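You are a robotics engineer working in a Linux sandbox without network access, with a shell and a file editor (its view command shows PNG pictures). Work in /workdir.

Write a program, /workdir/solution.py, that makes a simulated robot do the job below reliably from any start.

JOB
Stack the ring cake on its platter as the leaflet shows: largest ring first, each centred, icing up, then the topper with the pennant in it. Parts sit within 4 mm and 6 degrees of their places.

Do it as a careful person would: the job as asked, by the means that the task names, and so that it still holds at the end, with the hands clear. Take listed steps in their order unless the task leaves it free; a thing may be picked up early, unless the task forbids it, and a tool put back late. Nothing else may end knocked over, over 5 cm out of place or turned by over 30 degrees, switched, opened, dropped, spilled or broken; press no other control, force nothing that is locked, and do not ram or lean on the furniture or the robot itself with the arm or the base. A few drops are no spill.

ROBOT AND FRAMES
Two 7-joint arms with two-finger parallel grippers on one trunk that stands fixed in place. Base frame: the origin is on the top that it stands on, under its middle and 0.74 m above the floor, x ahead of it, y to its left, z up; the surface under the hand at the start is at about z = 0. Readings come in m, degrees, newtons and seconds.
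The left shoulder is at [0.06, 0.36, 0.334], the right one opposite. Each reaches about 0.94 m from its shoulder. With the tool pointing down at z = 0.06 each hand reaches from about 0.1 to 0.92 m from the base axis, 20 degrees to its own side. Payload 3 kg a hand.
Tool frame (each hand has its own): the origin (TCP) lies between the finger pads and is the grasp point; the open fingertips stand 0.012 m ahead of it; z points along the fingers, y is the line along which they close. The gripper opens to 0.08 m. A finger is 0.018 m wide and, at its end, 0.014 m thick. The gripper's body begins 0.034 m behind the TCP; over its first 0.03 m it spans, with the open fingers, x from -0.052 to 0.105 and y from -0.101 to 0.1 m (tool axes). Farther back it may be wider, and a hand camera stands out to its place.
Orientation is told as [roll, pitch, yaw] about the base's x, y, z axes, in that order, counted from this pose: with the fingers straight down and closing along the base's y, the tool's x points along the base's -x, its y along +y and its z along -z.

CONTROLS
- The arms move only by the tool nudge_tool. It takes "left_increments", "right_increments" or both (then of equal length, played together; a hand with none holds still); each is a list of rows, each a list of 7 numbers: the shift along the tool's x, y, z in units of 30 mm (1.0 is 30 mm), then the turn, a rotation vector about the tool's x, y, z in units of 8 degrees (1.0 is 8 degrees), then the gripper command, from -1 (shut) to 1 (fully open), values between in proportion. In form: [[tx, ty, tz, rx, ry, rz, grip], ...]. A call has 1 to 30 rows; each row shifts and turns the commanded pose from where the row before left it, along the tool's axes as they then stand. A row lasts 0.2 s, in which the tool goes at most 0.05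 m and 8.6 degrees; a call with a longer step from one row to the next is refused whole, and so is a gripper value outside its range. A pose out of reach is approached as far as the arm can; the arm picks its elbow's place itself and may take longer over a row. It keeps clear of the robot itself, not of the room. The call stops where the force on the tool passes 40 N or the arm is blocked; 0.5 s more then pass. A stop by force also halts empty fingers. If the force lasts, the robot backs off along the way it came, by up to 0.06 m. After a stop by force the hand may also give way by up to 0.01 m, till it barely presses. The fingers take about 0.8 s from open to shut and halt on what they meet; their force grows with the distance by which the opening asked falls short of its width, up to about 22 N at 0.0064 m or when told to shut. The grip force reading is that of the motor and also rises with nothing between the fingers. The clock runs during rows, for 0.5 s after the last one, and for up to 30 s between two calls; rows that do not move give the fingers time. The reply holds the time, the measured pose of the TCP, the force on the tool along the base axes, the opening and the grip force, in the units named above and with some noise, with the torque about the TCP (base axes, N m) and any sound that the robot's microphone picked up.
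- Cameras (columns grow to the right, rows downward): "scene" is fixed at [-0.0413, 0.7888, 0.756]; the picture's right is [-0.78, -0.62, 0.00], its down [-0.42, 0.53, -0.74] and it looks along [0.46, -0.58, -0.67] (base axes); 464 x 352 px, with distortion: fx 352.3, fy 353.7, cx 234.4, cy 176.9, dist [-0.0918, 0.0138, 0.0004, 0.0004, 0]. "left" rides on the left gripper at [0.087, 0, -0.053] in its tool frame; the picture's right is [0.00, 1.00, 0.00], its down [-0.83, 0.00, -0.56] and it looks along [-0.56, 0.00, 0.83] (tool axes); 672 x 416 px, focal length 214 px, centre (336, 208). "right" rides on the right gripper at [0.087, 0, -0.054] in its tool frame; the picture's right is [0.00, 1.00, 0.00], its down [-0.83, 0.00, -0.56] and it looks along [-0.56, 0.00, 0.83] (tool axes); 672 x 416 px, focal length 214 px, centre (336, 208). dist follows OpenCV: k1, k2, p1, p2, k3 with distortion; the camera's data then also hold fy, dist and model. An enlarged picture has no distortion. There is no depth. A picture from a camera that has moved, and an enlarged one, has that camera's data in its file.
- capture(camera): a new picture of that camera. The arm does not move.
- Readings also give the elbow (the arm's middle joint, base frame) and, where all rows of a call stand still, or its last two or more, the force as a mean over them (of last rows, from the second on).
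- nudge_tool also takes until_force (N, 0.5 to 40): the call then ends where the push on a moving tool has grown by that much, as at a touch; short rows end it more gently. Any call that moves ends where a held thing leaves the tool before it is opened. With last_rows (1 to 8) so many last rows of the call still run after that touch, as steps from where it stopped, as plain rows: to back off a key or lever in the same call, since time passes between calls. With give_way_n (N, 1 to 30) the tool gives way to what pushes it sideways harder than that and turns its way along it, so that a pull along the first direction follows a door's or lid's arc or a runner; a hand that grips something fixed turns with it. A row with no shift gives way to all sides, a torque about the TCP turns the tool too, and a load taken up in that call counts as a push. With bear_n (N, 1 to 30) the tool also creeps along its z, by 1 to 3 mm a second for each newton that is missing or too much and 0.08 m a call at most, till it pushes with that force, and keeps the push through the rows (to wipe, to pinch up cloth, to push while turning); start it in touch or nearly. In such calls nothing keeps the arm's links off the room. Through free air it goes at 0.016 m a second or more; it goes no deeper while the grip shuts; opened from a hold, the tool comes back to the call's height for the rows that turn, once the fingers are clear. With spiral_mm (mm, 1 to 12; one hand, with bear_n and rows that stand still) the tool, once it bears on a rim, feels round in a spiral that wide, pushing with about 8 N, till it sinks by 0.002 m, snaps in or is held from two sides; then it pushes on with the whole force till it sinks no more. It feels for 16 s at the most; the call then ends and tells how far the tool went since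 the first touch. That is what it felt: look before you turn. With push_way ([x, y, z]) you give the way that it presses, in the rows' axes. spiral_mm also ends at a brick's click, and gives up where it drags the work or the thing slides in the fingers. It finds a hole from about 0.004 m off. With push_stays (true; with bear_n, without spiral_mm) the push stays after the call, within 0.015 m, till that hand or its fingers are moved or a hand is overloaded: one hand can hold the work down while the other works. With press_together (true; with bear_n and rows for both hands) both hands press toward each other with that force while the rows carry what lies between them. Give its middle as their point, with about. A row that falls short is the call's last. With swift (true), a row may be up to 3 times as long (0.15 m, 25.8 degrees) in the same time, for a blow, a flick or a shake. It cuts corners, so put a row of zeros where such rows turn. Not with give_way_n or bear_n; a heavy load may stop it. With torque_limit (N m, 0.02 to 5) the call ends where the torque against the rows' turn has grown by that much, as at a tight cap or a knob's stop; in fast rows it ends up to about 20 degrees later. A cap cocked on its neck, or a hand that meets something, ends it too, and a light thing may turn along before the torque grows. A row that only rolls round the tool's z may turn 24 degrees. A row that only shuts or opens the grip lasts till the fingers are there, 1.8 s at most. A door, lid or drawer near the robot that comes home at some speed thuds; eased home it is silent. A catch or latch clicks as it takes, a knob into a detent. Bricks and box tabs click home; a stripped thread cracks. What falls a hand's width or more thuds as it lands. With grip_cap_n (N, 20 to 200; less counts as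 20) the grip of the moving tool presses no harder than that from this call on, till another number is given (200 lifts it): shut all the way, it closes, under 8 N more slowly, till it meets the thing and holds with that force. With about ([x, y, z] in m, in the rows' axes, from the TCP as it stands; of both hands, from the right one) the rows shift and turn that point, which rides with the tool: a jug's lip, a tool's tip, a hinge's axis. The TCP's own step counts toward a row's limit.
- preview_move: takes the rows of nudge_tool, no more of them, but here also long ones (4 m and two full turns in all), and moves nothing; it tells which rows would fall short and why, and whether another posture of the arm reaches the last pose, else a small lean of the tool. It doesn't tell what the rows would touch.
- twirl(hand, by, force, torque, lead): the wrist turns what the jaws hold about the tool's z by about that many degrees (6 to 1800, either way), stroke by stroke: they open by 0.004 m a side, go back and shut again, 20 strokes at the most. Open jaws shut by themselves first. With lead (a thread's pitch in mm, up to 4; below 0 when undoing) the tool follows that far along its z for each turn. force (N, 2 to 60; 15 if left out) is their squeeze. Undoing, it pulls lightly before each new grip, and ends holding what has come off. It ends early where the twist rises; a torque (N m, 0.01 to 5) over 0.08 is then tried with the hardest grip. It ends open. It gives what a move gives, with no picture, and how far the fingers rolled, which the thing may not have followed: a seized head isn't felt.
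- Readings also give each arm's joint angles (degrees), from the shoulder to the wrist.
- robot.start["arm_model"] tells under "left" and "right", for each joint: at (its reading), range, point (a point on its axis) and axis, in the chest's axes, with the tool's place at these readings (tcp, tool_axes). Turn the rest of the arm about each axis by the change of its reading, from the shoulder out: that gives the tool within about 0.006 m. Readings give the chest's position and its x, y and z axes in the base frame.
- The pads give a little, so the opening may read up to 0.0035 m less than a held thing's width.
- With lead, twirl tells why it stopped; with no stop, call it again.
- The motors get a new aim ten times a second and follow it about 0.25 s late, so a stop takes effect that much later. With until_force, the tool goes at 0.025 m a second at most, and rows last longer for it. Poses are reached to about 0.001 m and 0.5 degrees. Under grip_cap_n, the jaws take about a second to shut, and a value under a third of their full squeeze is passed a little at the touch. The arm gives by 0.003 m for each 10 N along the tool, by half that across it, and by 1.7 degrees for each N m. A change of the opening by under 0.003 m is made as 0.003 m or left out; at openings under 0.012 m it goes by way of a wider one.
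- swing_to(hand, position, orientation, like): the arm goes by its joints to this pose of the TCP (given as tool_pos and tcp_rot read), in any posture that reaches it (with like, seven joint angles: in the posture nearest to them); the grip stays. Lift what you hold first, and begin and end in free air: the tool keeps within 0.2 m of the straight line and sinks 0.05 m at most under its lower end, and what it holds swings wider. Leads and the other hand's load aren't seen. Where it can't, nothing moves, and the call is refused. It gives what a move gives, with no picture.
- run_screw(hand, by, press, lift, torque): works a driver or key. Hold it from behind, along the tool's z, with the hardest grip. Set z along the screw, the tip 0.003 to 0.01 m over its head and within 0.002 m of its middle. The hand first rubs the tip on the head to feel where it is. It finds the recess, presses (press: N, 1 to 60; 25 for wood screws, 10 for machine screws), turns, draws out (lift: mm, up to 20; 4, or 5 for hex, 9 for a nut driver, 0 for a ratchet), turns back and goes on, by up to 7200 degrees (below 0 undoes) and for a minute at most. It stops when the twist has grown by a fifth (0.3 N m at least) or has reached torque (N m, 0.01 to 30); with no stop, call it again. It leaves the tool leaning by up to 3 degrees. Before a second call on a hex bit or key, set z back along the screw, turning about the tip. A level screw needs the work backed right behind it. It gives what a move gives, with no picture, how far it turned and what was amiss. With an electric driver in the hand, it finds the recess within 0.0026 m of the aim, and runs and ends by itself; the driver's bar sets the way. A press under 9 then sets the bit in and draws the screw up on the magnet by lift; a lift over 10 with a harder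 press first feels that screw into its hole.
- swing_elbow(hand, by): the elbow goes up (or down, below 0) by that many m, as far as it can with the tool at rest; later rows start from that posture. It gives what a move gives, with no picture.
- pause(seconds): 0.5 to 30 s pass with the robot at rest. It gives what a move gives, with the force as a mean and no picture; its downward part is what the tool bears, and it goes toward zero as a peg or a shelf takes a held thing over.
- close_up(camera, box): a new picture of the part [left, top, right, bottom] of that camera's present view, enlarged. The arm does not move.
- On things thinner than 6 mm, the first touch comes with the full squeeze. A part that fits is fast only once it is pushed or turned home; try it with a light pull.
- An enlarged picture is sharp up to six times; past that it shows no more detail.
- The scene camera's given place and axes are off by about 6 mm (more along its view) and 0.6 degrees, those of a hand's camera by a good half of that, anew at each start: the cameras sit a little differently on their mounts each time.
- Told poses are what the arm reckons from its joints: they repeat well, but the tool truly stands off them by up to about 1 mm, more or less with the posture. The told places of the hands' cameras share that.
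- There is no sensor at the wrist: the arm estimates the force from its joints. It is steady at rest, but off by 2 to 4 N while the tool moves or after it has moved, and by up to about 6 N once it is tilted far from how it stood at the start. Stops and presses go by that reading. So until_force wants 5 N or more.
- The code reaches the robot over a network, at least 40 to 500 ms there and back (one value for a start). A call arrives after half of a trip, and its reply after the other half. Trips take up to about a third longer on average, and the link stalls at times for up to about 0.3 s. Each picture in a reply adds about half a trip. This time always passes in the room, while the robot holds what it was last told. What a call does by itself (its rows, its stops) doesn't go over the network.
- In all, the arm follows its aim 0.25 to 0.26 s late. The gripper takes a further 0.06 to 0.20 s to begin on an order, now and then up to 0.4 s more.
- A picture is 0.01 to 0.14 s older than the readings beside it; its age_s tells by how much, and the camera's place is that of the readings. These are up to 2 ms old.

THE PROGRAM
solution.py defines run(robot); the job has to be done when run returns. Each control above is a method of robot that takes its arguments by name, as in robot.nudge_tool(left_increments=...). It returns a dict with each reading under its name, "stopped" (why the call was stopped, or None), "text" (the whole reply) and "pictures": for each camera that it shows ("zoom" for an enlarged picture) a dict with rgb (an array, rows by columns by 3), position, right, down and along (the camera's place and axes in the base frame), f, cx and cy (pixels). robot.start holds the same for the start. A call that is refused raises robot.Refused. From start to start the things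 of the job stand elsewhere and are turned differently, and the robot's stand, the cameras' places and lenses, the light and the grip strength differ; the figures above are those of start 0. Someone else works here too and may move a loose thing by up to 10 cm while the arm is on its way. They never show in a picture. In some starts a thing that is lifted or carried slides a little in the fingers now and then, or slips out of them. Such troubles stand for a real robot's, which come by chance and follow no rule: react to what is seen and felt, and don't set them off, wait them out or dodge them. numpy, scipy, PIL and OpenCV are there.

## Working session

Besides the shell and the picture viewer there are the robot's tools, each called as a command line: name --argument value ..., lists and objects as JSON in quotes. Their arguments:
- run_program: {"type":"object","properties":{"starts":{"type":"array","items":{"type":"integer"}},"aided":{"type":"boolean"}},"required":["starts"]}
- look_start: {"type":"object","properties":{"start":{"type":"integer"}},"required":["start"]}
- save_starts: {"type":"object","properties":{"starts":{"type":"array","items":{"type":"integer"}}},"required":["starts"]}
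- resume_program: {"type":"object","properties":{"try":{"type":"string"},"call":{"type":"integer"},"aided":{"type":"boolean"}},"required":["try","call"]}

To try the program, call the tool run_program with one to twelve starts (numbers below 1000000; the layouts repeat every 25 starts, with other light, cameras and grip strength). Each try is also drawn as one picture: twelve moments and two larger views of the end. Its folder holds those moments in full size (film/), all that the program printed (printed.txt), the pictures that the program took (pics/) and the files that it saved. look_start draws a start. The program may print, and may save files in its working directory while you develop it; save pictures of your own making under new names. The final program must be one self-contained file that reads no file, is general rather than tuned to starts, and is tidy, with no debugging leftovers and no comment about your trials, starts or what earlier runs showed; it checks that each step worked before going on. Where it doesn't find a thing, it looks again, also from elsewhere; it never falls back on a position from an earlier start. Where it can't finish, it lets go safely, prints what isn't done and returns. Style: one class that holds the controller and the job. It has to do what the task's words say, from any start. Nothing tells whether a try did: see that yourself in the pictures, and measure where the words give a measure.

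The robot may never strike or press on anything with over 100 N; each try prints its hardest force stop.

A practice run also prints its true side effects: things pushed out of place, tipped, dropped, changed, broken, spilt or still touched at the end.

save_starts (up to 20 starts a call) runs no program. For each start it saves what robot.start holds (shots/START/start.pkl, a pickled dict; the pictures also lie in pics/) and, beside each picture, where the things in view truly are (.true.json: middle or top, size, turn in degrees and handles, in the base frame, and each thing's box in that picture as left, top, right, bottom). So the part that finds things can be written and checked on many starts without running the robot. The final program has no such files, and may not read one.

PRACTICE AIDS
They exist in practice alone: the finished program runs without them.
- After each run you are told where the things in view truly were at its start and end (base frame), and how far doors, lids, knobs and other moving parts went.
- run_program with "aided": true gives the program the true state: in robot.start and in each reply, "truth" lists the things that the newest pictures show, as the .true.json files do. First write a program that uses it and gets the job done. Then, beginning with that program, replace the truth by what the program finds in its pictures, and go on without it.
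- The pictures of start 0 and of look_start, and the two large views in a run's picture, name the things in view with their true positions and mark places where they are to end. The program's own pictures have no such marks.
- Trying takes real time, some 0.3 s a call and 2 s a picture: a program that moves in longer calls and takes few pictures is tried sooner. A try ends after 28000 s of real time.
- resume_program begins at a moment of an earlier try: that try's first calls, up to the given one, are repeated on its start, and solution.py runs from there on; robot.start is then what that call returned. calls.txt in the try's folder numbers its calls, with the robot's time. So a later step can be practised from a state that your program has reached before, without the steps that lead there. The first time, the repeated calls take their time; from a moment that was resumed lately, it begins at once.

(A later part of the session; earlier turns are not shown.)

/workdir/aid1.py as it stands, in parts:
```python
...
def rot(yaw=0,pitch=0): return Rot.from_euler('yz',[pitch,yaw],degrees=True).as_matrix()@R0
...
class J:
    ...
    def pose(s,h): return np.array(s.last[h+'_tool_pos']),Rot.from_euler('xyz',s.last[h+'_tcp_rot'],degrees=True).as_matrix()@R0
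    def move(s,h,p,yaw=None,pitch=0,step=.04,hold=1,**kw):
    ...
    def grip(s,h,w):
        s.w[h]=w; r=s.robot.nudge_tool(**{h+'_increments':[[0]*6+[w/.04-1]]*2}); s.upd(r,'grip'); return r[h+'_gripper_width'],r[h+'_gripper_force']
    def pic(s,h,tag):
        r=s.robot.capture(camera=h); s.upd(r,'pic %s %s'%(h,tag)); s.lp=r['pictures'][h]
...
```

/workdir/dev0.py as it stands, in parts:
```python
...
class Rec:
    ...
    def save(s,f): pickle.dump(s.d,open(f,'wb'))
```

run_program --starts '[0]' --aided true

```text
start 0: the program ran to its end; ended at 664 s after 525 calls; force stops 0; side effects: cake ring broken; picture: runs/006_start0/film.png
truly, at the start (base frame, m): almond cake ring middle [0.44, -0.205, 0.012], turned -90.0 degrees; almond cake ring middle [0.445, -0.025, 0.012], turned -90.0 degrees; almond cake ring middle [0.45, 0.495, 0.012], turned -90.0 degrees; almond cake ring middle [0.285, 0.055, 0.012], turned -90.0 degrees; almond cake ring middle [0.31, 0.435, 0.012], turned -90.0 degrees; almond cake ring middle [0.295, -0.09, 0.012], turned -90.0 degrees; almond cake ring middle [0.306, -0.211, 0.012], turned 1.0 degrees; almond cake ring middle [0.47, 0.12, 0.012], turned -90.0 degrees; almond cake ring middle [0.465, 0.36, 0.012], turned -90.0 degrees; almond cake ring middle [0.33, 0.548, 0.012], turned -90.0 degrees; almond cake ring middle [0.44, -0.205, 0.012], turned -90.0 degrees; striped cake topper middle [0.485, 0.275, 0.029], turned -90.0 degrees; cake pennant middle [0.485, 0.19, 0.046], turned -90.0 degrees; ring cake leaflet middle [0.63, 0.145, 0.133], turned -90.0 degrees; cake platter middle [0.3, 0.25, 0.015], turned -90.0 degrees; pastry board middle [0.36, 0.145, 0.013], turned -90.0 degrees
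truly, at the end (base frame, m): almond cake ring middle [0.304, 0.246, 0.032], turned -89.0 degrees; almond cake ring middle [0.28, 0.221, 0.045], turned -93.0 degrees; almond cake ring middle [0.365, 0.338, 0.031], turned -87.0 degrees; almond cake ring middle [0.247, 0.143, 0.042], turned -96.0 degrees; almond cake ring middle [0.3, 0.252, 0.059], turned -136.0 degrees; almond cake ring middle [0.311, 0.064, 0.012], turned -88.0 degrees; almond cake ring middle [0.3, 0.252, 0.072], turned -2.0 degrees; almond cake ring middle [0.3, 0.251, 0.085], turned -92.0 degrees; almond cake ring middle [0.301, 0.251, 0.098], turned -92.0 degrees; almond cake ring middle [0.316, 0.416, 0.024], turned -89.0 degrees; almond cake ring middle [0.299, 0.249, 0.111], turned 42.0 degrees; striped cake topper middle [0.459, 0.152, 0.02], turned -105.0 degrees; cake pennant middle [0.44, 0.092, 0.007], turned -34.0 degrees; pastry board middle [0.36, 0.145, 0.013], turned -90.0 degrees; ring cake leaflet middle [0.63, 0.145, 0.133], turned -90.0 degrees; cake platter middle [0.3, 0.25, 0.015], turned -90.0 degrees
.3) [0.4854 0.2071 0.0754] [2.1, 1.0, 0.2]
   ! right [0.485  0.2075 0.11  ] 90 err [ 0.0001 -0.0003  0.0003] 648.3 None |  ['stops so far: 2']
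    {'name': 'cake pennant', 'centre': [0.483, 0.189, 0.081], 'size': [0.046, 0.009, 0.084], 'yaw': -91.0, 'tilt': 4, 'foot_top_z': [0.037, 0.124]} (array([18.20721949,  1.67834724, 29.32269273]), 4)
   ! right [0.485  0.2075 0.2714] 90 err [-0.0012  0.0005 -0.0005] 650.7 None |  ['stops so far: 2']
   ! right [0.459  0.152  0.1355] 90 err [-0.0003  0.0003 -0.0001] 652.5 None |  ['stops so far: 2']
   ! right [0.459  0.152  0.1155] 90 err [ 0.0005 -0.0001  0.    ] 653.5 None |  ['stops so far: 2']
   ! left [0.3773 0.3833 0.2679] -120 err [-0.0005  0.      0.0002] 657.5 None |  ['stops so far: 2']
   SLID pennant [18.8  2.3 29.6] -> [  4.1 195.4 253.1] tilt 4 at [0.3768 0.3833 0.2681] [0.457, 0.133, 0.086] 657.5 w 0.0756 0.1
    {'name': 'cake pennant', 'centre': [0.457, 0.133, 0.086], 'size': [0.046, 0.009, 0.084], 'yaw': -91.0, 'tilt': 3, 'foot_top_z': [0.043, 0.129]} (array([  4.08266524, 195.35533041, 253.10505077]), 4) [0.4596 0.1518 0.1155] [0.459  0.152  0.0405]
   ! right [0.459  0.152  0.0805] 90 err [ 0.0005 -0.0001  0.0211] 660.3 stopped in row 7 (right hand): the force on the tool changed by as much as was asked; the commanded pose now lies on the row's line, as far along as the tool got |  ["stops so far: 2\nstopped in row 7 (right hand): the force on the tool changed by as much as was asked; the commanded pose now lies on the row's line, as far along as the tool got"]
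   SLID pennant [  4.1 195.4 253.1] -> [17.8  2.3 29.7] tilt 4 at [0.4595 0.1519 0.1016] [0.457, 0.134, 0.072] 660.3 w 0.0061 21.9
    {'name': 'cake pennant', 'centre': [0.457, 0.134, 0.072], 'size': [0.046, 0.009, 0.084], 'yaw': -91.0, 'tilt': 4, 'foot_top_z': [0.029, 0.115]} {'name': 'striped cake topper', 'centre': [0.459, 0.152, 0.02], 'size': [0.032, 0.032, 0.041], 'yaw': -105.0, 'tilt': 99, 'foot_top_z': [-0.003, 0.042]} [0.4595 0.1519 0.1016] [0.5, 0.9, 0.9]
   MOVED pennant [0.457, 0.134, 0.072] [0.44, 0.092, 0.007] 89 grip 661.7
   ! right [0.4595 0.1518 0.1515] 90 err [-0.0003 -0.0001 -0.0001] 663.7 None |  ['stops so far: 2']
   placed {'name': 'cake pennant', 'centre': [0.44, 0.092, 0.007], 'size': [0.046, 0.009, 0.084], 'yaw': -34.0, 'tilt': 89, 'foot_top_z': [0.0, 0.015]} {'name': 'striped cake topper', 'centre': [0.459, 0.152, 0.02], 'size': [0.032, 0.032, 0.041], 'yaw': -105.0, 'tilt': 99, 'foot_top_z': [-0.003, 0.042]}
```

```bash
cd /workdir; sed 's/ |  \[.*//' runs/006_start0/printed.txt | cut -c1-200 | head -60
```

```text
ring 150 right 30 1 clear 0.0119 [ 0.44  -0.205  0.012] 0 36.5
   grip (0.0158, 5.7)
   in hand [ -0.1 -67.    9. ] 1 0.015 3.9
   SLID 150 [  0.1 -66.6   9.7] -> [ -0.1 -65.8  15. ] tilt 6 at [0.2681 0.308  0.0799] [0.301, 0.251, 0.065] 51.7 w 0.0148 4.3
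   SLID 150 [  0.1 -66.2  13.5] -> [  0.5 -65.9  10.6] tilt 2 at [0.2672 0.3071 0.0451] [0.3, 0.25, 0.034] 55.3 w 0.0144 3.3
   placed [ 0.  0. 17.] 0 [0.025, 0.038]
ring 140 right 50 1 clear 0.0253 [ 0.445 -0.025  0.012] 0 57.9
   MOVED 140 [0.445, -0.025, 0.012] [0.448, -0.021, 0.012] 0 grip 65.8
   grip (0.0135, 2.5)
   in hand [ -4.8 -60.9  13.2] 4 0.0135 3.4
   SLID 140 [ -4.8 -60.9  13.2] -> [ -4.4 -60.3  19.4] tilt 9 at [0.3971 0.0145 0.0804] [0.446, -0.021, 0.061] 68.2 w 0.0139 3.4
   SLID 140 [ -4.4 -60.3  19.4] -> [ -4.6 -58.8  25.4] tilt 13 at [0.2511 0.2854 0.0793] [0.299, 0.251, 0.054] 71.2 w 0.0135 2.7
   SLID 140 [ -4.5 -58.7  26.1] -> [ -4.8 -58.4  23.2] tilt 11 at [0.2522 0.2839 0.0761] [0.3, 0.25, 0.053] 73.5 w 0.0131 2.3
   SLID 140 [ -4.8 -58.4  23.2] -> [ -4.6 -60.3  18.8] tilt 5 at [0.252  0.2844 0.0678] [0.301, 0.249, 0.049] 74.9 w 0.0127 1.4
   MOVED 150 [0.299, 0.251, 0.032] [0.302, 0.25, 0.032] 0 grip 76.3
   MOVED 140 [0.301, 0.249, 0.049] [0.294, 0.254, 0.045] 0 grip 76.3
   placed [-6.  4. 30.] 0 [0.038, 0.051]
ring 140 right 130 1 clear 0.0083 [0.294 0.254 0.045] 0 77.9
   MOVED 140 [0.294, 0.254, 0.045] [0.296, 0.251, 0.045] 0 grip 85.3
   grip (0.0152, 3.6)
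   in hand [  3.6 -60.9  11.5] 3 0.015 2.9
   SLID 140 [  3.6 -60.9  11.5] -> [  2.6 -60.9  14.5] tilt 5 at [0.2465 0.2141 0.0797] [0.295, 0.251, 0.065] 87.5 w 0.015 2.5
   SLID 140 [  2.6 -60.9  14.5] -> [  4.4 -58.2  24.9] tilt 14 at [0.2517 0.2126 0.0796] [0.299, 0.247, 0.055] 88.6 w 0.0152 3.4
   SLID 140 [  4.1 -57.9  26.6] -> [  2.8 -59.4  23.9] tilt 12 at [0.2528 0.216  0.0762] [0.3, 0.252, 0.052] 90.8 w 0.0144 1.8
   ! right [0.2527 0.214  0.0683] 130 err [ 0.     -0.0001 -0.0002] 92.2 stopped in row 4 (right hand): the held thing left the tool; the commanded pose is now the measured one
   SLID 140 [  2.8 -59.4  23.9] -> [  3.1 -60.1  19.3] tilt 6 at [0.2527 0.2139 0.0681] [0.301, 0.25, 0.049] 92.2 w 0.0143 1.3
   MOVED 140 [0.301, 0.25, 0.049] [0.297, 0.249, 0.045] 0 grip 93.4
   placed [-3. -1. 30.] 0 [0.038, 0.051]
ring 140 right 30 1 clear 0.0079 [0.297 0.249 0.045] 0 94.8
   grip (0.0158, 4.7)
   in hand [  0.6 -61.1   8.4] 1 0.015 3.9
   SLID 140 [  0.9 -61.2  10.5] -> [  0.8 -61.6  12.2] tilt 4 at [0.2709 0.3037 0.0602] [0.301, 0.25, 0.048] 108.3 w 0.015 3.8
   placed [ 0.  0. 30.] 0 [0.038, 0.051]
ring 130 left 10 -1 clear 0.0134 [0.45  0.495 0.012] 0 120.0
   MOVED 130 [0.45, 0.495, 0.012] [0.453, 0.495, 0.012] 0 grip 127.6
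   grip (0.0143, 0.9)
   in hand [-4.4 55.3 20.1] 11 0.0148 2.8
   SLID 130 [-4.4 55.3 20.1] -> [-4.6 53.7 25.8] tilt 17 at [0.4599 0.4394 0.0849] [0.455, 0.493, 0.059] 130.2 w 0.015 3.0
   MOVED 150 [0.307, 0.251, 0.032] [0.304, 0.246, 0.031] 0 move 132.6
   MOVED 140 [0.3, 0.25, 0.045] [0.282, 0.221, 0.044] 0 move 132.6
   ! left [0.3381 0.212  0.0846] 50 err [ 0.0091  0.0185 -0.0005] 132.6 stopped in row 9 (left hand): the held thing left the tool; the commanded pose is now the measured one
   SLID 130 [-4.6 53.7 25.8] -> [-43.4  50.9  43.1] tilt 25 at [0.3472 0.2305 0.0841] [0.34, 0.297, 0.041] 132.6 w 0.0139 0.0
   MOVED 130 [0.34, 0.297, 0.041] [0.343, 0.302, 0.039] 26 grip 134.0
   LOST {'name': 'almond cake ring', 'centre': [0.343, 0.302, 0.039], 'size': [0.13, 0.13, 0.013], 'yaw': -84.0, 'tilt': 26, 'foot_top_z': [-0.007, 0.085]}
   ! left [0.36 0.62 0.38] 0 err [ 0.0017 -0.0011  0.0025] 141.7 None
ring 130 right 120 -1 clear 0.0125 [0.343 0.302 0.039] 26 141.7
   grip (0.0139, 0.0)
   in hand [-0.3 56.6 37.7] 26 0.0139 0.2
   SLID 130 [-0.3 56.6 37.7] -> [-0.6 57.3 45. ] tilt 26 at [0.3927 0.3303 0.0841] [0.343, 0.302, 0.039] 155.2 w 0.0139 0.1
   SLID 130 [-0.6 57.3 45. ] -> [-23.5  -7.   46. ] tilt 26 at [0.3489 0.278  0.0849] [0.343, 0.302, 0.039] 156.6 w 0.0139 0.1
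   LOST {'name': 'almond cake ring', 'centre': [0.343, 0.302, 0.039], 'size': [0.13, 0.13, 0.013], 'yaw': -84.0, 'tilt': 26, 'foot_top_z': [-0.007, 0.085]}
ring 130 right 120 -1 clear 0.0125 [0.343 0.302 0.039] 26 161.6
   grip (0.0139, 0.1)
   in hand [ 0.  56.9 37.5] 26 0.0139 0.0
   SLID 130 [ 0.  56.9 37.5] -> [ 0.  56.5 45.3] tilt 26 at [0.3918 0.3303 0.0844] [0.343, 0.302, 0.039] 169.9 w 0.0139 0.1
   SLID 130 [ 0.  56.5 45.3] -> [-23.7  -6.9  46.3] tilt 26 at [0.3491 0.2778 0.0851] [0.343, 0.302, 0.039] 171.3 w 0.0139 0.0
   LOST {'name': 'almond cake ring', 'centre': [0.343, 0.302, 0.039], 'size': [0.13, 0.13, 0.013], 'yaw': -84.0, 'tilt': 26, 'foot_top_z': [-0.007, 0.085]}
ring 130 right 120 -1 clear 0.0125 [0.343 0.302 0.039] 26 176.3
   grip (0.0139, 0.0)
   in hand [ 0.3 56.3 37.2] 26 0.0139 0.0
```

View /workdir/runs/006_start0/film.png

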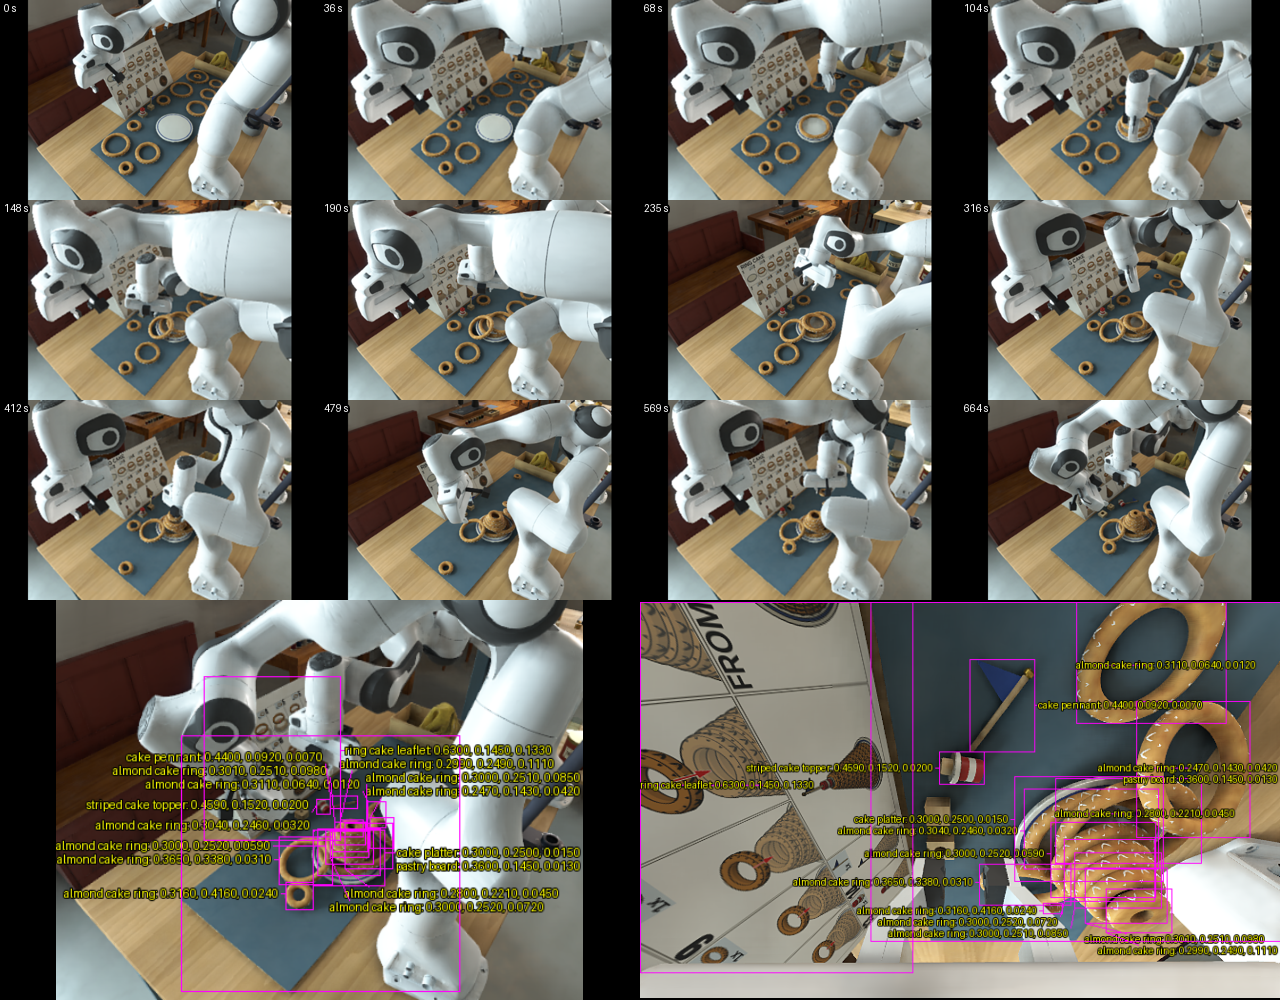

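```bash
cd /workdir; python3 - <<'E'
import pickle
L=pickle.load(open('runs/006_start0/log.pkl','rb'))
keys=set()
for tag,r,p in L:
    t=r.get('text','')
    for l in t.split('\n'):
        k=l.split(':')[0]
        if k not in keys: keys.add(k); 
        if 'sound' in l or 'heard' in l or 'crack' in l or 'thud' in l: print(r.get('time'),tag,l)
    for th in r.get('truth',[]):
        for k in th:
            if k not in keys: keys.add(k); print('new key',k,r.get('time'))
print([k[:50] for k in keys])
E
sed 's/ |  \[.*//' runs/006_start0/printed.txt | grep -v 'None$' | grep -v 'SLID 1[23]0' | cut -c1-170 | sed -n '70,400p' | grep -v "^   MOVED" | head -90
```

```text
new key name 0.0
new key centre 0.0
new key size 0.0
new key yaw 0.0
new key tilt 0.0
new key foot_top_z 0.0
new key corners 6.4
new key top_z 6.4
new key own_corners 6.4
new key lies_open 6.4
new key neck 6.4
509.3 grip heard: thud
540.2 grip heard: thud
630.9 grip heard: thud
['left_gripper_force', 'foot_top_z', 'size', 'right_torque', 'stops so far', 'own_corners', 'time', 'left hand out of reach, approached as far as the a', 'right_gripper_width', 'stopped in row 4 (right hand)', '2.50 times; it has an f, cx and cy of its own', 'chest position', 'left_wrist_force', 'yaw', 'tilt', 'left_joint angles', 'left_elbow', 'right_elbow', "left joints allow a turn about the tool's z of", 'chest axes', 'name', 'right_joint angles', 'right hand out of reach, approached as far as the ', 'right_mean force', 'left_mean force', '4.00 times; it has an f, cx and cy of its own', 'right_tool_pos', 'left_tool_pos', 'stopped in row 1 (left hand)', 'stopped in row 3 (right hand)', 'corners', 'left_gripper_width', 'neck', '6.00 times; it has an f, cx and cy of its own', 'centre', 'top_z', 'left_tcp_rot', 'right_gripper_force',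 'taken', 'heard', 'stopped in row 9 (left hand)', 'right_tcp_rot', 'right_wrist_force', '3.00 times; it has an f, cx and cy of its own', 'stopped in row 2 (left hand)', 'left_torque', 'lies_open', '5.99 times; it has an f, cx and cy of its own', 'stopped in row 1 (right hand)', 'stopped in row 7 (right hand)', "right joints allow a turn about the tool's z of"]
ring 110 left -40 1 clear 0.0180 [0.31  0.441 0.012] 0 236.1
   grip (0.0143, 1.1)
   in hand [ -0.7 -45.4  17.2] 11 0.0148 2.5
   SLID 110 [ -0.8 -45.4  18.4] -> [  1.  -44.8  21.4] tilt 14 at [0.3441 0.242  0.098 ] [0.3, 0.251, 0.077] 248.4 w 0.0144 1.8
   SLID 110 [  1.  -44.8  21.4] -> [  0.7 -44.1  22.9] tilt 17 at [0.3442 0.2416 0.1041] [0.301, 0.25, 0.081] 249.4 w 0.0146 2.1
   placed [ 4.  3. 45.] 6 [0.046, 0.073]
ring 110 right 120 1 clear 0.0084 [0.304 0.253 0.06 ] 6 260.3
   grip (0.0158, 4.9)
   in hand [ -1.5 -45.5  17.4] 5 0.0148 2.9
   SLID 110 [ -1.7 -45.5  18.1] -> [ -1.1 -45.5  20.4] tilt 8 at [0.2611 0.2254 0.0984] [0.3, 0.249, 0.078] 273.8 w 0.0146 1.9
   ! right [0.2611 0.2263 0.1039] 120 err [ 0.0008  0.0001 -0.0011] 274.4 stopped in row 1 (right hand): the held thing left the tool; the commanded pose is now the measu
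   SLID 110 [ -1.1 -45.5  20.4] -> [ -0.8 -39.8  44.8] tilt 1 at [0.2619 0.2264 0.1028] [0.296, 0.247, 0.058] 274.4 w 0.0135 0.0
   SLID 110 [ -0.8 -39.8  44.8] -> [  0.2 -33.   62.9] tilt 1 at [0.2664 0.2296 0.1209] [0.295, 0.246, 0.058] 275.6 w 0.0135 0.1
   SLID 110 [  0.2 -33.   62.9] -> [  0.7 -27.3  76.5] tilt 1 at [0.2708 0.2331 0.1344] [0.295, 0.246, 0.058] 277.4 w 0.0135 0.0
   placed [-5. -4. 43.] 1 [0.05, 0.066]
ring 110 right 70 -1 clear 0.0038 [0.295 0.246 0.058] 1 280.9
   grip (0.0158, 5.5)
   in hand [-0.1 46.6  7. ] 1 0.0148 3.7
   placed [ 0.  0. 44.] 5 [0.046, 0.072]
ring 100 right 40 -1 clear 0.0215 [ 0.295 -0.09   0.012] 0 297.0
   grip (0.0146, 2.8)
   ! right [ 0.3219 -0.122   0.0495] 40 err [-0.0005 -0.0001 -0.0005] 307.2 stopped in row 3 (right hand): the held thing left the tool; the commanded pose is now the mea
   in hand [ 0.1 40.8  8.9] 1 0.0122 21.7
   SLID 100 [ 0.1 40.8  8.9] -> [ 1.2 40.8 98.8] tilt 0 at [ 0.3218 -0.1221  0.111 ] [0.295, -0.092, 0.012] 308.6 w 0.0139 0.1
   SLID 100 [ 1.2 40.8 98.8] -> [ 224.8 -219.    99.1] tilt 0 at [0.3284 0.2199 0.1115] [0.295, -0.092, 0.012] 311.8 w 0.0139 0.1
   LOST {'name': 'almond cake ring', 'centre': [0.295, -0.092, 0.012], 'size': [0.1, 0.1, 0.013], 'yaw': -92.0, 'tilt': 0, 'foot_top_z': [0.005, 0.018]}
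ring 100 right 40 -1 clear 0.0198 [ 0.295 -0.092  0.012] 0 318.6
   grip (0.0143, 1.3)
   in hand [ 1.4 40.6 11.7] 4 0.0144 1.1
   SLID 100 [ 1.4 40.6 11.7] -> [ 1.7 41.5 13. ] tilt 6 at [ 0.3218 -0.1238  0.1111] [0.294, -0.093, 0.098] 329.7 w 0.0144 1.0
   SLID 100 [ 1.7 41.5 13. ] -> [ 104.4 -100.3   80.8] tilt 27 at [0.3266 0.22   0.1126] [0.311, 0.076, 0.032] 333.0 w 0.0139 0.0
   LOST {'name': 'almond cake ring', 'centre': [0.311, 0.076, 0.032], 'size': [0.1, 0.1, 0.013], 'yaw': -95.0, 'tilt': 27, 'foot_top_z': [-0.001, 0.066]}
ring 100 right 60 -1 clear 0.0220 [0.311 0.076 0.032] 27 337.9
   grip (0.0139, 0.1)
   in hand [-0.6 41.1 37.6] 26 0.0139 0.0
   SLID 100 [-0.6 41.1 37.6] -> [-0.6 41.6 78.6] tilt 26 at [0.3478 0.055  0.1107] [0.312, 0.076, 0.032] 347.6 w 0.0139 0.0
   SLID 100 [-0.6 41.6 78.6] -> [144.  -56.9  79.3] tilt 26 at [0.3354 0.2289 0.1116] [0.312, 0.076, 0.032] 349.7 w 0.0139 0.0
   LOST {'name': 'almond cake ring', 'centre': [0.312, 0.076, 0.032], 'size': [0.1, 0.1, 0.013], 'yaw': -95.0, 'tilt': 26, 'foot_top_z': [-0.001, 0.066]}
ring 100 right 60 -1 clear 0.0220 [0.312 0.076 0.032] 26 354.4
   grip (0.0139, 0.0)
   in hand [-0.9 40.8 37.5] 26 0.0139 0.1
   SLID 100 [-0.9 40.8 37.5] -> [-0.2 41.  78.7] tilt 26 at [0.3481 0.0554 0.1108] [0.313, 0.076, 0.032] 363.9 w 0.0139 0.0
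   SLID 100 [-0.2 41.  78.7] -> [143.2 -57.3  79.2] tilt 26 at [0.3356 0.2284 0.1115] [0.313, 0.076, 0.032] 366.0 w 0.0139 0.0
   LOST {'name': 'almond cake ring', 'centre': [0.313, 0.076, 0.032], 'size': [0.1, 0.1, 0.013], 'yaw': -96.0, 'tilt': 26, 'foot_top_z': [-0.001, 0.065]}
ring 90 right 20 1 clear 0.0209 [ 0.306 -0.211  0.012] 0 370.7
   grip (0.0154, 3.6)
   in hand [  1.3 -38.    7.5] 1 0.015 2.8
   placed [ 0.  0. 57.] 5 [0.06, 0.085]
ring 80 right 80 1 clear 0.0143 [0.47  0.12  0.012] 0 397.7
   grip (0.0154, 4.3)
   in hand [  1.2 -31.    7.5] 0 0.0148 3.5
   placed [-1. -1. 70.] 5 [0.074, 0.097]
ring 70 left -20 1 clear 0.0110 [0.465 0.36  0.012] 0 424.2
   grip (0.0663, 1.4)
   in hand [0.8 0.1 7.9] 0 0.0663 1.8
   placed [ 0. -1. 83.] 5 [0.087, 0.109]
ring 60 left 30 1 clear 0.0511 [0.33  0.548 0.012] 0 444.7
   grip (0.057, 0.0)
   in hand [ 22.6 236.6 156.3] 0 0.057 0.1
   SLID 60 [ 22.6 236.6 156.3] -> [ 19.5 236.4 156.5] tilt 0 at [0.3117 0.3112 0.1681] [0.33, 0.548, 0.012] 454.0 w 0.057 0.1
   SLID 60 [ 19.5 236.4 156.5] -> [ -6.1 339.9 149.9] tilt 0 at [0.3615 0.209  0.1607] [0.33, 0.548, 0.012] 455.6 w 0.057 0.0
   LOST {'name': 'almond cake ring', 'centre': [0.33, 0.548, 0.012], 'size': [0.06, 0.06, 0.013], 'yaw': -90.0, 'tilt': 0, 'foot_top_z': [0.005, 0.018]}
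ring 60 left 30 1 clear 0.0511 [0.33  0.548 0.012] 0 460.7
   grip (0.0534, 0.6)
   in hand [-0.7 -0.4 37.9] 0 0.0564 0.0
   SLID 60 [-0.7 -0.4 37.9] -> [ -1.4  -0.2 139.2] tilt 0 at [0.3306 0.5474 0.1512] [0.331, 0.548, 0.012] 473.9 w 0.0564 0.1
   SLID 60 [ -1.4  -0.2 139.2] -> [-78.7 107.9 139.1] tilt 0 at [0.3162 0.4151 0.1509] [0.331, 0.548, 0.012] 475.6 w 0.0564 0.0
   LOST {'name': 'almond cake ring', 'centre': [0.331, 0.548, 0.012], 'size': [0.06, 0.06, 0.013], 'yaw': -90.0, 'tilt': 0, 'foot_top_z': [0.005, 0.018]}
ring 60 left 30 1 clear 0.0511 [0.331 0.548 0.012] 0 480.2
   grip (0.0572, 1.5)
   in hand [-0.1 -0.3  7.7] 0 0.057 1.2
   placed [ 16. 166.   9.] 26 [0.002, 0.046]
ring 60 left -40 1 clear 0.0143 [0.316 0.416 0.024] 26 510.1
   grip (0.0566, 1.7)
   in hand [1.3 0.3 8.2] 25 0.0566 1.3
   placed [ 16. 166.   9.] 26 [0.002, 0.046]
ring 50 right -50 1 clear 0.0149 [ 0.44  -0.205  0.012] 0 544.5
   grip (0.0473, 1.0)
   in hand [-0.2 -0.6  8.4] 0 0.0473 0.8
   placed [ 66. -95.  -3.] 180 [0.005, 0.018]
ring 50 right 120 1 clear -0.0071 [0.366 0.155 0.012] 180 574.8
   grip (0.0473, 1.7)
   in hand [-0.1  1.1  8.9] 179 0.0469 1.6
   placed [-1. -1. 96.] 174 [0.102, 0.121]
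topper right 40 0.010312620923418083 598.6
   grip (0.0234, 21.3)
   SLID topper [ 0.3  2.4 19.4] -> [ 10.7 103.2 114.7] tilt 0 at [0.3774 0.3831 0.2679] [0.43, 0.268, 0.179] 621.7 w 0.0756 0.1
   SLID topper [ 10.7 103.2 114.7] -> [ 0.5  1.2 19. ] tilt 0 at [0.3942 0.2069 0.254 ] [0.393, 0.207, 0.235] 629.6 w 0.0234 21.8
   at {'name': 'striped cake topper', 'centre': [0.393, 0.207, 0.235], 'size': [0.032, 0.032, 0.041], 'yaw': -69.0, 'tilt': 0, 'foot_top_z': [0.214, 0.255]} [0.3942 0.206
   placed {'name': 'striped cake topper', 'centre': [0.459, 0.152, 0.02], 'size': [0.032, 0.032, 0.041], 'yaw': -105.0, 'tilt': 99, 'foot_top_z': [-0.003, 0.042]} {'name'
```

```bash
cd /workdir; python3 - <<'E'
import pickle
from PIL import Image
L=pickle.load(open('runs/006_start0/log.pkl','rb'))
ims=[];t=0
for tag,r,p in L:
    t=r.get('time',t)
    if 303<t<310 and 'time' in r: print(tag,t,r['right_tool_pos'],r['right_gripper_width'],r['right_gripper_force'],r['right_wrist_force'],r['stopped'])
    if p and any(k in tag for k in('lift 140','lift 130','lift 100','lift 70','side pennant','side topper','lift pennant','over topper')): print(tag,t); ims.append((tag,t,list(p.values())[0]['rgb']))
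sel=[i for i in ims if (i[0].endswith('lift 140') and i[1]<70) or (i[0].endswith('130') and i[1]<131) or (i[0].endswith('100') and i[1]<330) or 'zoom side topper' in i[0] or 'zoom lift pennant' in i[0] or 'zoom over' in i[0] or i[0].endswith('70')]
W=Image.new('RGB',(672*2,416*4))
for k,i in enumerate(sel[:8]): W.paste(Image.fromarray(i[2]).rotate(180),(672*(k%2),416*(k//2)))
W.save('m0.png'); print([i[:2] for i in sel])
E
```

```text
pic right lift 140 67.0
pic right lift 140 86.6
pic right lift 140 104.0
pic left lift 130 129.1
pic right lift 130 154.2
pic right lift 130 168.9
pic right lift 130 183.8
move 304.1 [0.3218, -0.1227, 0.0198] 0.0315 0.0 [2.2, 0.5, 0.2] None
grip 306.2 [0.3218, -0.1227, 0.0197] 0.0146 2.8 [2.2, 0.5, 0.3] None
move 307.2 [0.3214, -0.1221, 0.049] 0.0122 21.7 [1.6, -0.7, -0.4] stopped in row 3 (right hand): the held thing left the tool; the commanded pose is now the measured one
pic right lift 100 307.2
move 308.6 [0.3218, -0.1221, 0.111] 0.0139 0.1 [1.2, 1.6, 0.1] None
pic right lift 100 328.4
pic right lift 100 346.4
pic right lift 100 362.8
pic left lift 70 433.5
pic right over topper 617.3
pic right zoom over topper 617.3
pic left side topper 621.7
pic left zoom side topper 621.7
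pic right lift pennant 648.3
pic right zoom lift pennant 648.3
pic left side pennant 657.5
pic left zoom side pennant 657.5
[('pic right lift 140', 67.0), ('pic left lift 130', 129.1), ('pic right lift 100', 307.2), ('pic right lift 100', 328.4), ('pic left lift 70', 433.5), ('pic right zoom over topper', 617.3), ('pic left zoom side topper', 621.7), ('pic right zoom lift pennant', 648.3)]
```

View /workdir/m0.png

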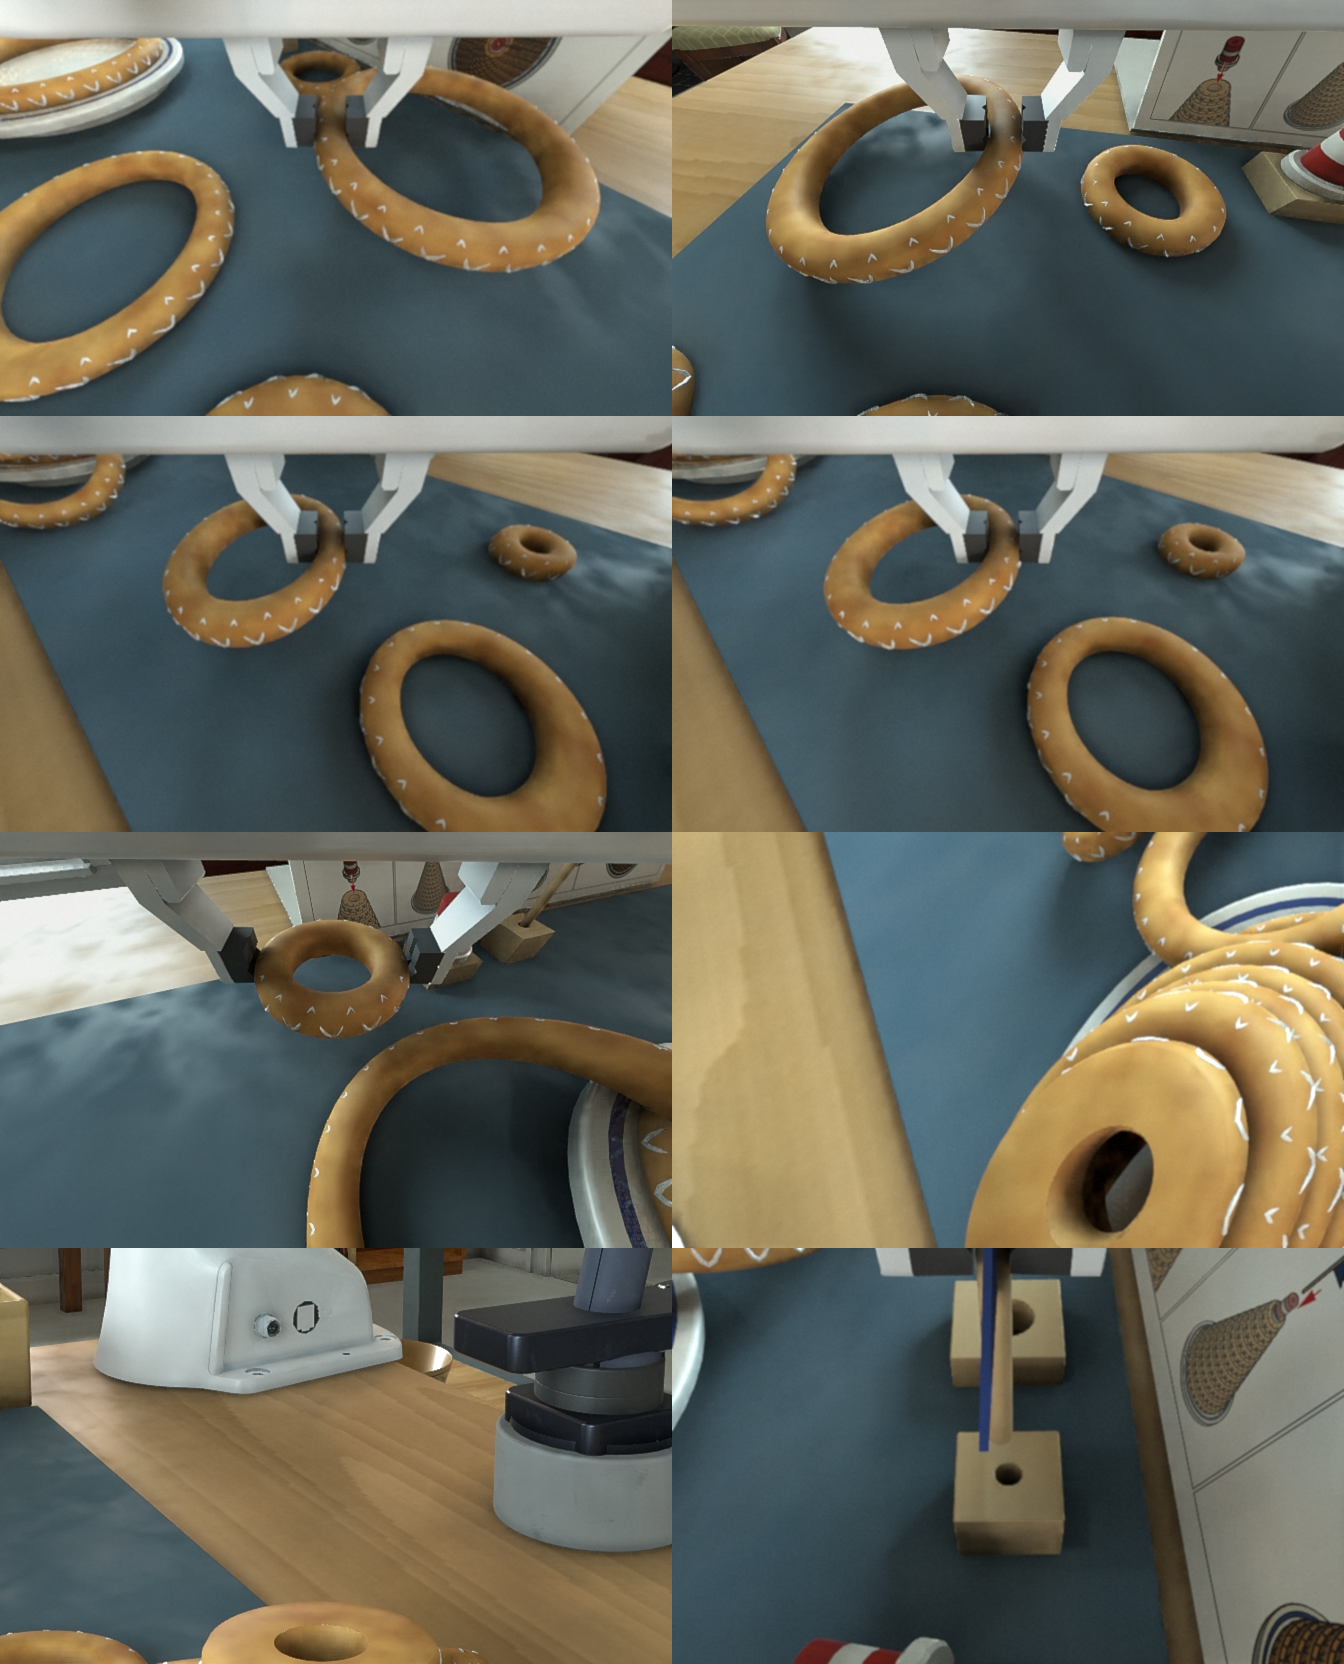

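```bash
cd /workdir; cat > solution.py <<'E'
import sys; sys.path.insert(0,'/workdir')
from aid1 import *
import time
def trial(s,h,D,yaw,sg,cmd,dz,lift=True,wall=True):
    c=s.c(D); arm=D/2000-.0082 if wall else 0; wo=.032 if wall else min(.08,D/1000+.016)
    p=np.r_[c[:2],.017+dz]+sg*arm*rot(yaw)[:,1]; s.w[h]=wo
    if np.linalg.norm(s.pose(h)[0]-p)>.06: s.move(h,p+.05*UP,yaw,hold=0)
    s.move(h,p+.018*UP,yaw,hold=0); s.move(h,p,hold=0); z=s.pose(h)[0][2]
    g=s.grip(h,cmd); s.held=D; s.rel=None; out=[g]
    if lift:
        for q in(p+.025*UP,p+.025*UP):
            r=s.move(h,q,step=.015,hold=3); out.append((r[h+'_gripper_width'],r[h+'_gripper_force'],s.rel[0].round(1).tolist(),s.rel[1]))
        s.move(h,p+.001*UP,step=.015,hold=0)
    s.held=None; s.grip(h,wo); s.move(h,p+.02*UP,hold=0)
    print('T',h,D,yaw,'cmd',cmd,'z',z,out)
def run(robot):
    t0=time.time(); s=J(robot); x=robot.start['left_tool_pos'][0]
    if abs(x-.501)<.001:
        s.move('right',[.42,-.1,.3]); trial(s,'right',150,0,1,0,.0012); s.pic('right','after')
    elif abs(x-.4609)<.001:
        s.move('left',[.42,.36,.3]); trial(s,'left',70,0,1,0,.0012,wall=False); s.pic('left','after')
    else:
        s.move('left',[.42,.45,.3])
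        for yaw in(0,7,14,21): trial(s,'left',130,yaw,-1,.010,.0012)
    print('wall',t0,time.time())
E
```

```text
(no output)
```

run_program --starts '[0,1,2]' --aided true

```text
start 0: the program ran to its end; ended at 14 s after 11 calls; force stops 0; side effects: cake ring broken; picture: runs/007_start0/film.png
truly, at the start (base frame, m): almond cake ring middle [0.44, -0.205, 0.012], turned -90.0 degrees; almond cake ring middle [0.445, -0.025, 0.012], turned -90.0 degrees; almond cake ring middle [0.45, 0.495, 0.012], turned -90.0 degrees; almond cake ring middle [0.285, 0.055, 0.012], turned -90.0 degrees; almond cake ring middle [0.31, 0.435, 0.012], turned -90.0 degrees; almond cake ring middle [0.295, -0.09, 0.012], turned -90.0 degrees; almond cake ring middle [0.306, -0.211, 0.012], turned 1.0 degrees; almond cake ring middle [0.47, 0.12, 0.012], turned -90.0 degrees; almond cake ring middle [0.465, 0.36, 0.012], turned -90.0 degrees; almond cake ring middle [0.33, 0.548, 0.012], turned -90.0 degrees; almond cake ring middle [0.44, -0.205, 0.012], turned -90.0 degrees; striped cake topper middle [0.485, 0.275, 0.029], turned -90.0 degrees; cake pennant middle [0.485, 0.19, 0.046], turned -90.0 degrees; ring cake leaflet middle [0.63, 0.145, 0.133], turned -90.0 degrees; cake platter middle [0.3, 0.25, 0.015], turned -90.0 degrees; pastry board middle [0.36, 0.145, 0.013], turned -90.0 degrees
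truly, at the end (base frame, m): almond cake ring middle [0.441, -0.207, 0.011], turned -90.0 degrees; almond cake ring middle [0.445, -0.025, 0.012], turned -90.0 degrees; almond cake ring middle [0.45, 0.495, 0.012], turned -90.0 degrees; almond cake ring middle [0.285, 0.055, 0.012], turned -90.0 degrees; almond cake ring middle [0.31, 0.435, 0.012], turned -90.0 degrees; almond cake ring middle [0.295, -0.09, 0.012], turned -90.0 degrees; almond cake ring middle [0.306, -0.211, 0.012], turned 1.0 degrees; almond cake ring middle [0.47, 0.12, 0.012], turned -90.0 degrees; almond cake ring middle [0.465, 0.36, 0.012], turned -90.0 degrees; almond cake ring middle [0.33, 0.548, 0.012], turned -90.0 degrees; almond cake ring middle [0.44, -0.205, 0.012], turned -90.0 degrees; striped cake topper middle [0.485, 0.275, 0.029], turned -90.0 degrees; cake pennant middle [0.485, 0.19, 0.046], turned -90.0 degrees; yellow t-shirt middle [0.356, -0.375, 0.045], its own corners (two of the hem, then the upper outer ends) [[0.354, -0.438, 0.007], [0.351, -0.386, 0.006], [0.452, -0.319, 0.006], [0.273, -0.424, 0.006]], the middle of its top edge [0.38, -0.322, 0.021], 16% lying open; washing trug middle [0.36, -0.377, 0.035], turned -90.0 degrees; pastry board middle [0.36, 0.145, 0.013], turned -90.0 degrees
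   SLID 150 [  0.1 -66.8   7. ] -> [  0.  -67.1  -0.4] tilt 6 at [ 0.4407 -0.1379  0.021 ] [0.441, -0.205, 0.022] 10.9 w 0.0099 22.1
   MOVED 150 [0.441, -0.205, 0.022] [0.441, -0.207, 0.011] 0 grip 12.7
T right 150 0 cmd 0 z 0.018 [(0.0129, 22.1), (0.0106, 21.9, [-0.4, -66.8, 6.4], 0), (0.0099, 22.0, [0.1, -66.8, 7.0], 1)]
wall 1798442580.9847655 1798442618.9315512

start 1: the program ran to its end; ended at 14 s after 11 calls; force stops 0; side effects: cake ring broken; picture: runs/007_start1/film.png
truly, at the start (base frame, m): almond cake ring middle [0.44, -0.205, 0.012], turned -90.0 degrees; almond cake ring middle [0.445, -0.025, 0.012], turned -90.0 degrees; almond cake ring middle [0.45, 0.495, 0.012], turned -90.0 degrees; almond cake ring middle [0.285, 0.055, 0.012], turned -90.0 degrees; almond cake ring middle [0.31, 0.435, 0.012], turned -90.0 degrees; almond cake ring middle [0.295, -0.09, 0.012], turned -90.0 degrees; almond cake ring middle [0.274, -0.222, 0.012], turned 20.0 degrees; almond cake ring middle [0.47, 0.12, 0.012], turned -90.0 degrees; almond cake ring middle [0.446, 0.347, 0.012], turned -2.0 degrees; almond cake ring middle [0.33, 0.548, 0.012], turned -90.0 degrees; almond cake ring middle [0.44, -0.205, 0.012], turned -90.0 degrees; striped cake topper middle [0.485, 0.275, 0.029], turned -90.0 degrees; cake pennant middle [0.485, 0.19, 0.046], turned -90.0 degrees; ring cake leaflet middle [0.63, 0.145, 0.133], turned -90.0 degrees; cake platter middle [0.3, 0.25, 0.015], turned -90.0 degrees; pastry board middle [0.36, 0.145, 0.013], turned -90.0 degrees
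truly, at the end (base frame, m): almond cake ring middle [0.44, -0.205, 0.012], turned -90.0 degrees; almond cake ring middle [0.445, -0.025, 0.012], turned -90.0 degrees; almond cake ring middle [0.45, 0.495, 0.012], turned -90.0 degrees; almond cake ring middle [0.285, 0.055, 0.012], turned -90.0 degrees; almond cake ring middle [0.31, 0.435, 0.012], turned -90.0 degrees; almond cake ring middle [0.47, 0.12, 0.012], turned -90.0 degrees; almond cake ring middle [0.447, 0.347, 0.012], turned -2.0 degrees; almond cake ring middle [0.33, 0.548, 0.012], turned -90.0 degrees; striped cake topper middle [0.485, 0.275, 0.029], turned -90.0 degrees; cake pennant middle [0.485, 0.19, 0.046], turned -90.0 degrees; cake platter middle [0.3, 0.25, 0.015], turned -90.0 degrees; pastry board middle [0.36, 0.145, 0.013], turned -90.0 degrees; ring cake leaflet middle [0.63, 0.145, 0.133], turned -90.0 degrees
T left 70 0 cmd 0 z 0.0184 [(0.044, 20.3), (0.0282, 21.2, [-0.2, 0.2, 7.4], 0), (0.0249, 25.1, [-0.2, 0.2, 7.2], 0)]
wall 1798442579.0696988 1798442612.5211592

start 2: the program ran to its end; ended at 44 s after 34 calls; force stops 0; side effects: none; picture: runs/007_start2/film.png
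truly, at the start (base frame, m): almond cake ring middle [0.44, -0.205, 0.012], turned -90.0 degrees; almond cake ring middle [0.445, -0.025, 0.012], turned -90.0 degrees; almond cake ring middle [0.45, 0.495, 0.012], turned -90.0 degrees; almond cake ring middle [0.285, 0.055, 0.012], turned -90.0 degrees; almond cake ring middle [0.31, 0.435, 0.012], turned -90.0 degrees; almond cake ring middle [0.295, -0.09, 0.012], turned -90.0 degrees; almond cake ring middle [0.29, -0.225, 0.012], turned -90.0 degrees; almond cake ring middle [0.47, 0.12, 0.012], turned -90.0 degrees; almond cake ring middle [0.448, 0.346, 0.012], turned 7.0 degrees; almond cake ring middle [0.33, 0.548, 0.012], turned -90.0 degrees; almond cake ring middle [0.44, -0.205, 0.012], turned -90.0 degrees; striped cake topper middle [0.485, 0.275, 0.029], turned -90.0 degrees; cake pennant middle [0.485, 0.19, 0.046], turned -90.0 degrees; ring cake leaflet middle [0.63, 0.145, 0.133], turned -90.0 degrees; cake platter middle [0.3, 0.25, 0.015], turned -90.0 degrees; pastry board middle [0.36, 0.145, 0.013], turned -90.0 degrees
truly, at the end (base frame, m): almond cake ring middle [0.44, -0.205, 0.012], turned -90.0 degrees; almond cake ring middle [0.445, -0.025, 0.012], turned -90.0 degrees; almond cake ring middle [0.444, 0.487, 0.012], turned -83.0 degrees; almond cake ring middle [0.285, 0.055, 0.012], turned -90.0 degrees; almond cake ring middle [0.31, 0.435, 0.012], turned -90.0 degrees; almond cake ring middle [0.295, -0.09, 0.012], turned -90.0 degrees; almond cake ring middle [0.47, 0.12, 0.012], turned -90.0 degrees; almond cake ring middle [0.448, 0.346, 0.012], turned 7.0 degrees; almond cake ring middle [0.33, 0.548, 0.012], turned -90.0 degrees; almond cake ring middle [0.44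, -0.205, 0.012], turned -90.0 degrees; striped cake topper middle [0.485, 0.275, 0.029], turned -90.0 degrees; cake pennant middle [0.485, 0.19, 0.046], turned -90.0 degrees; cake platter middle [0.3, 0.25, 0.015], turned -90.0 degrees; ring cake leaflet middle [0.63, 0.145, 0.133], turned -90.0 degrees; pastry board middle [0.36, 0.145, 0.013], turned -90.0 degrees
T left 130 0 cmd 0.01 z 0.0183 [(0.0138, 16.6), (0.0126, 12.3, [-0.6, 55.7, 7.6], 1), (0.0123, 12.1, [-0.4, 56.2, 7.3], 0)]
   MOVED 130 [0.45, 0.494, 0.012] [0.453, 0.493, 0.012] 0 grip 17.4
T left 130 7 cmd 0.01 z 0.0187 [(0.0117, 11.5), (0.0111, 5.6, [-2.6, 55.4, 7.1], 0), (0.0111, 5.9, [-2.5, 55.9, 6.9], 0)]
   MOVED 130 [0.452, 0.493, 0.012] [0.449, 0.491, 0.012] 0 grip 27.6
T left 130 14 cmd 0.01 z 0.0179 [(0.012, 8.4), (0.0111, 5.9, [3.7, 55.5, 7.1], 1), (0.0111, 5.0, [3.7, 55.6, 7.2], 0)]
   MOVED 130 [0.448, 0.49, 0.012] [0.444, 0.487, 0.012] 0 grip 37.6
T left 130 21 cmd 0.01 z 0.0181 [(0.012, 8.4), (0.0111, 5.8, [4.7, 54.9, 6.5], 1), (0.0111, 5.5, [5.6, 55.0, 7.1], 0)]
wall 1798442580.9456952 1798442707.2269094
```

```bash
cd /workdir; for d in runs/00[789]*; do echo $d; cut -c1-260 $d/printed.txt; done
```

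```text
runs/007_start0
   SLID 150 [  0.1 -66.8   7. ] -> [  0.  -67.1  -0.4] tilt 6 at [ 0.4407 -0.1379  0.021 ] [0.441, -0.205, 0.022] 10.9 w 0.0099 22.1
   MOVED 150 [0.441, -0.205, 0.022] [0.441, -0.207, 0.011] 0 grip 12.7
T right 150 0 cmd 0 z 0.018 [(0.0129, 22.1), (0.0106, 21.9, [-0.4, -66.8, 6.4], 0), (0.0099, 22.0, [0.1, -66.8, 7.0], 1)]
wall 1798442580.9847655 1798442618.9315512
runs/007_start1
T left 70 0 cmd 0 z 0.0184 [(0.044, 20.3), (0.0282, 21.2, [-0.2, 0.2, 7.4], 0), (0.0249, 25.1, [-0.2, 0.2, 7.2], 0)]
wall 1798442579.0696988 1798442612.5211592
runs/007_start2
T left 130 0 cmd 0.01 z 0.0183 [(0.0138, 16.6), (0.0126, 12.3, [-0.6, 55.7, 7.6], 1), (0.0123, 12.1, [-0.4, 56.2, 7.3], 0)]
   MOVED 130 [0.45, 0.494, 0.012] [0.453, 0.493, 0.012] 0 grip 17.4
T left 130 7 cmd 0.01 z 0.0187 [(0.0117, 11.5), (0.0111, 5.6, [-2.6, 55.4, 7.1], 0), (0.0111, 5.9, [-2.5, 55.9, 6.9], 0)]
   MOVED 130 [0.452, 0.493, 0.012] [0.449, 0.491, 0.012] 0 grip 27.6
T left 130 14 cmd 0.01 z 0.0179 [(0.012, 8.4), (0.0111, 5.9, [3.7, 55.5, 7.1], 1), (0.0111, 5.0, [3.7, 55.6, 7.2], 0)]
   MOVED 130 [0.448, 0.49, 0.012] [0.444, 0.487, 0.012] 0 grip 37.6
T left 130 21 cmd 0.01 z 0.0181 [(0.012, 8.4), (0.0111, 5.8, [4.7, 54.9, 6.5], 1), (0.0111, 5.5, [5.6, 55.0, 7.1], 0)]
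wall 1798442580.9456952 1798442707.2269094
```

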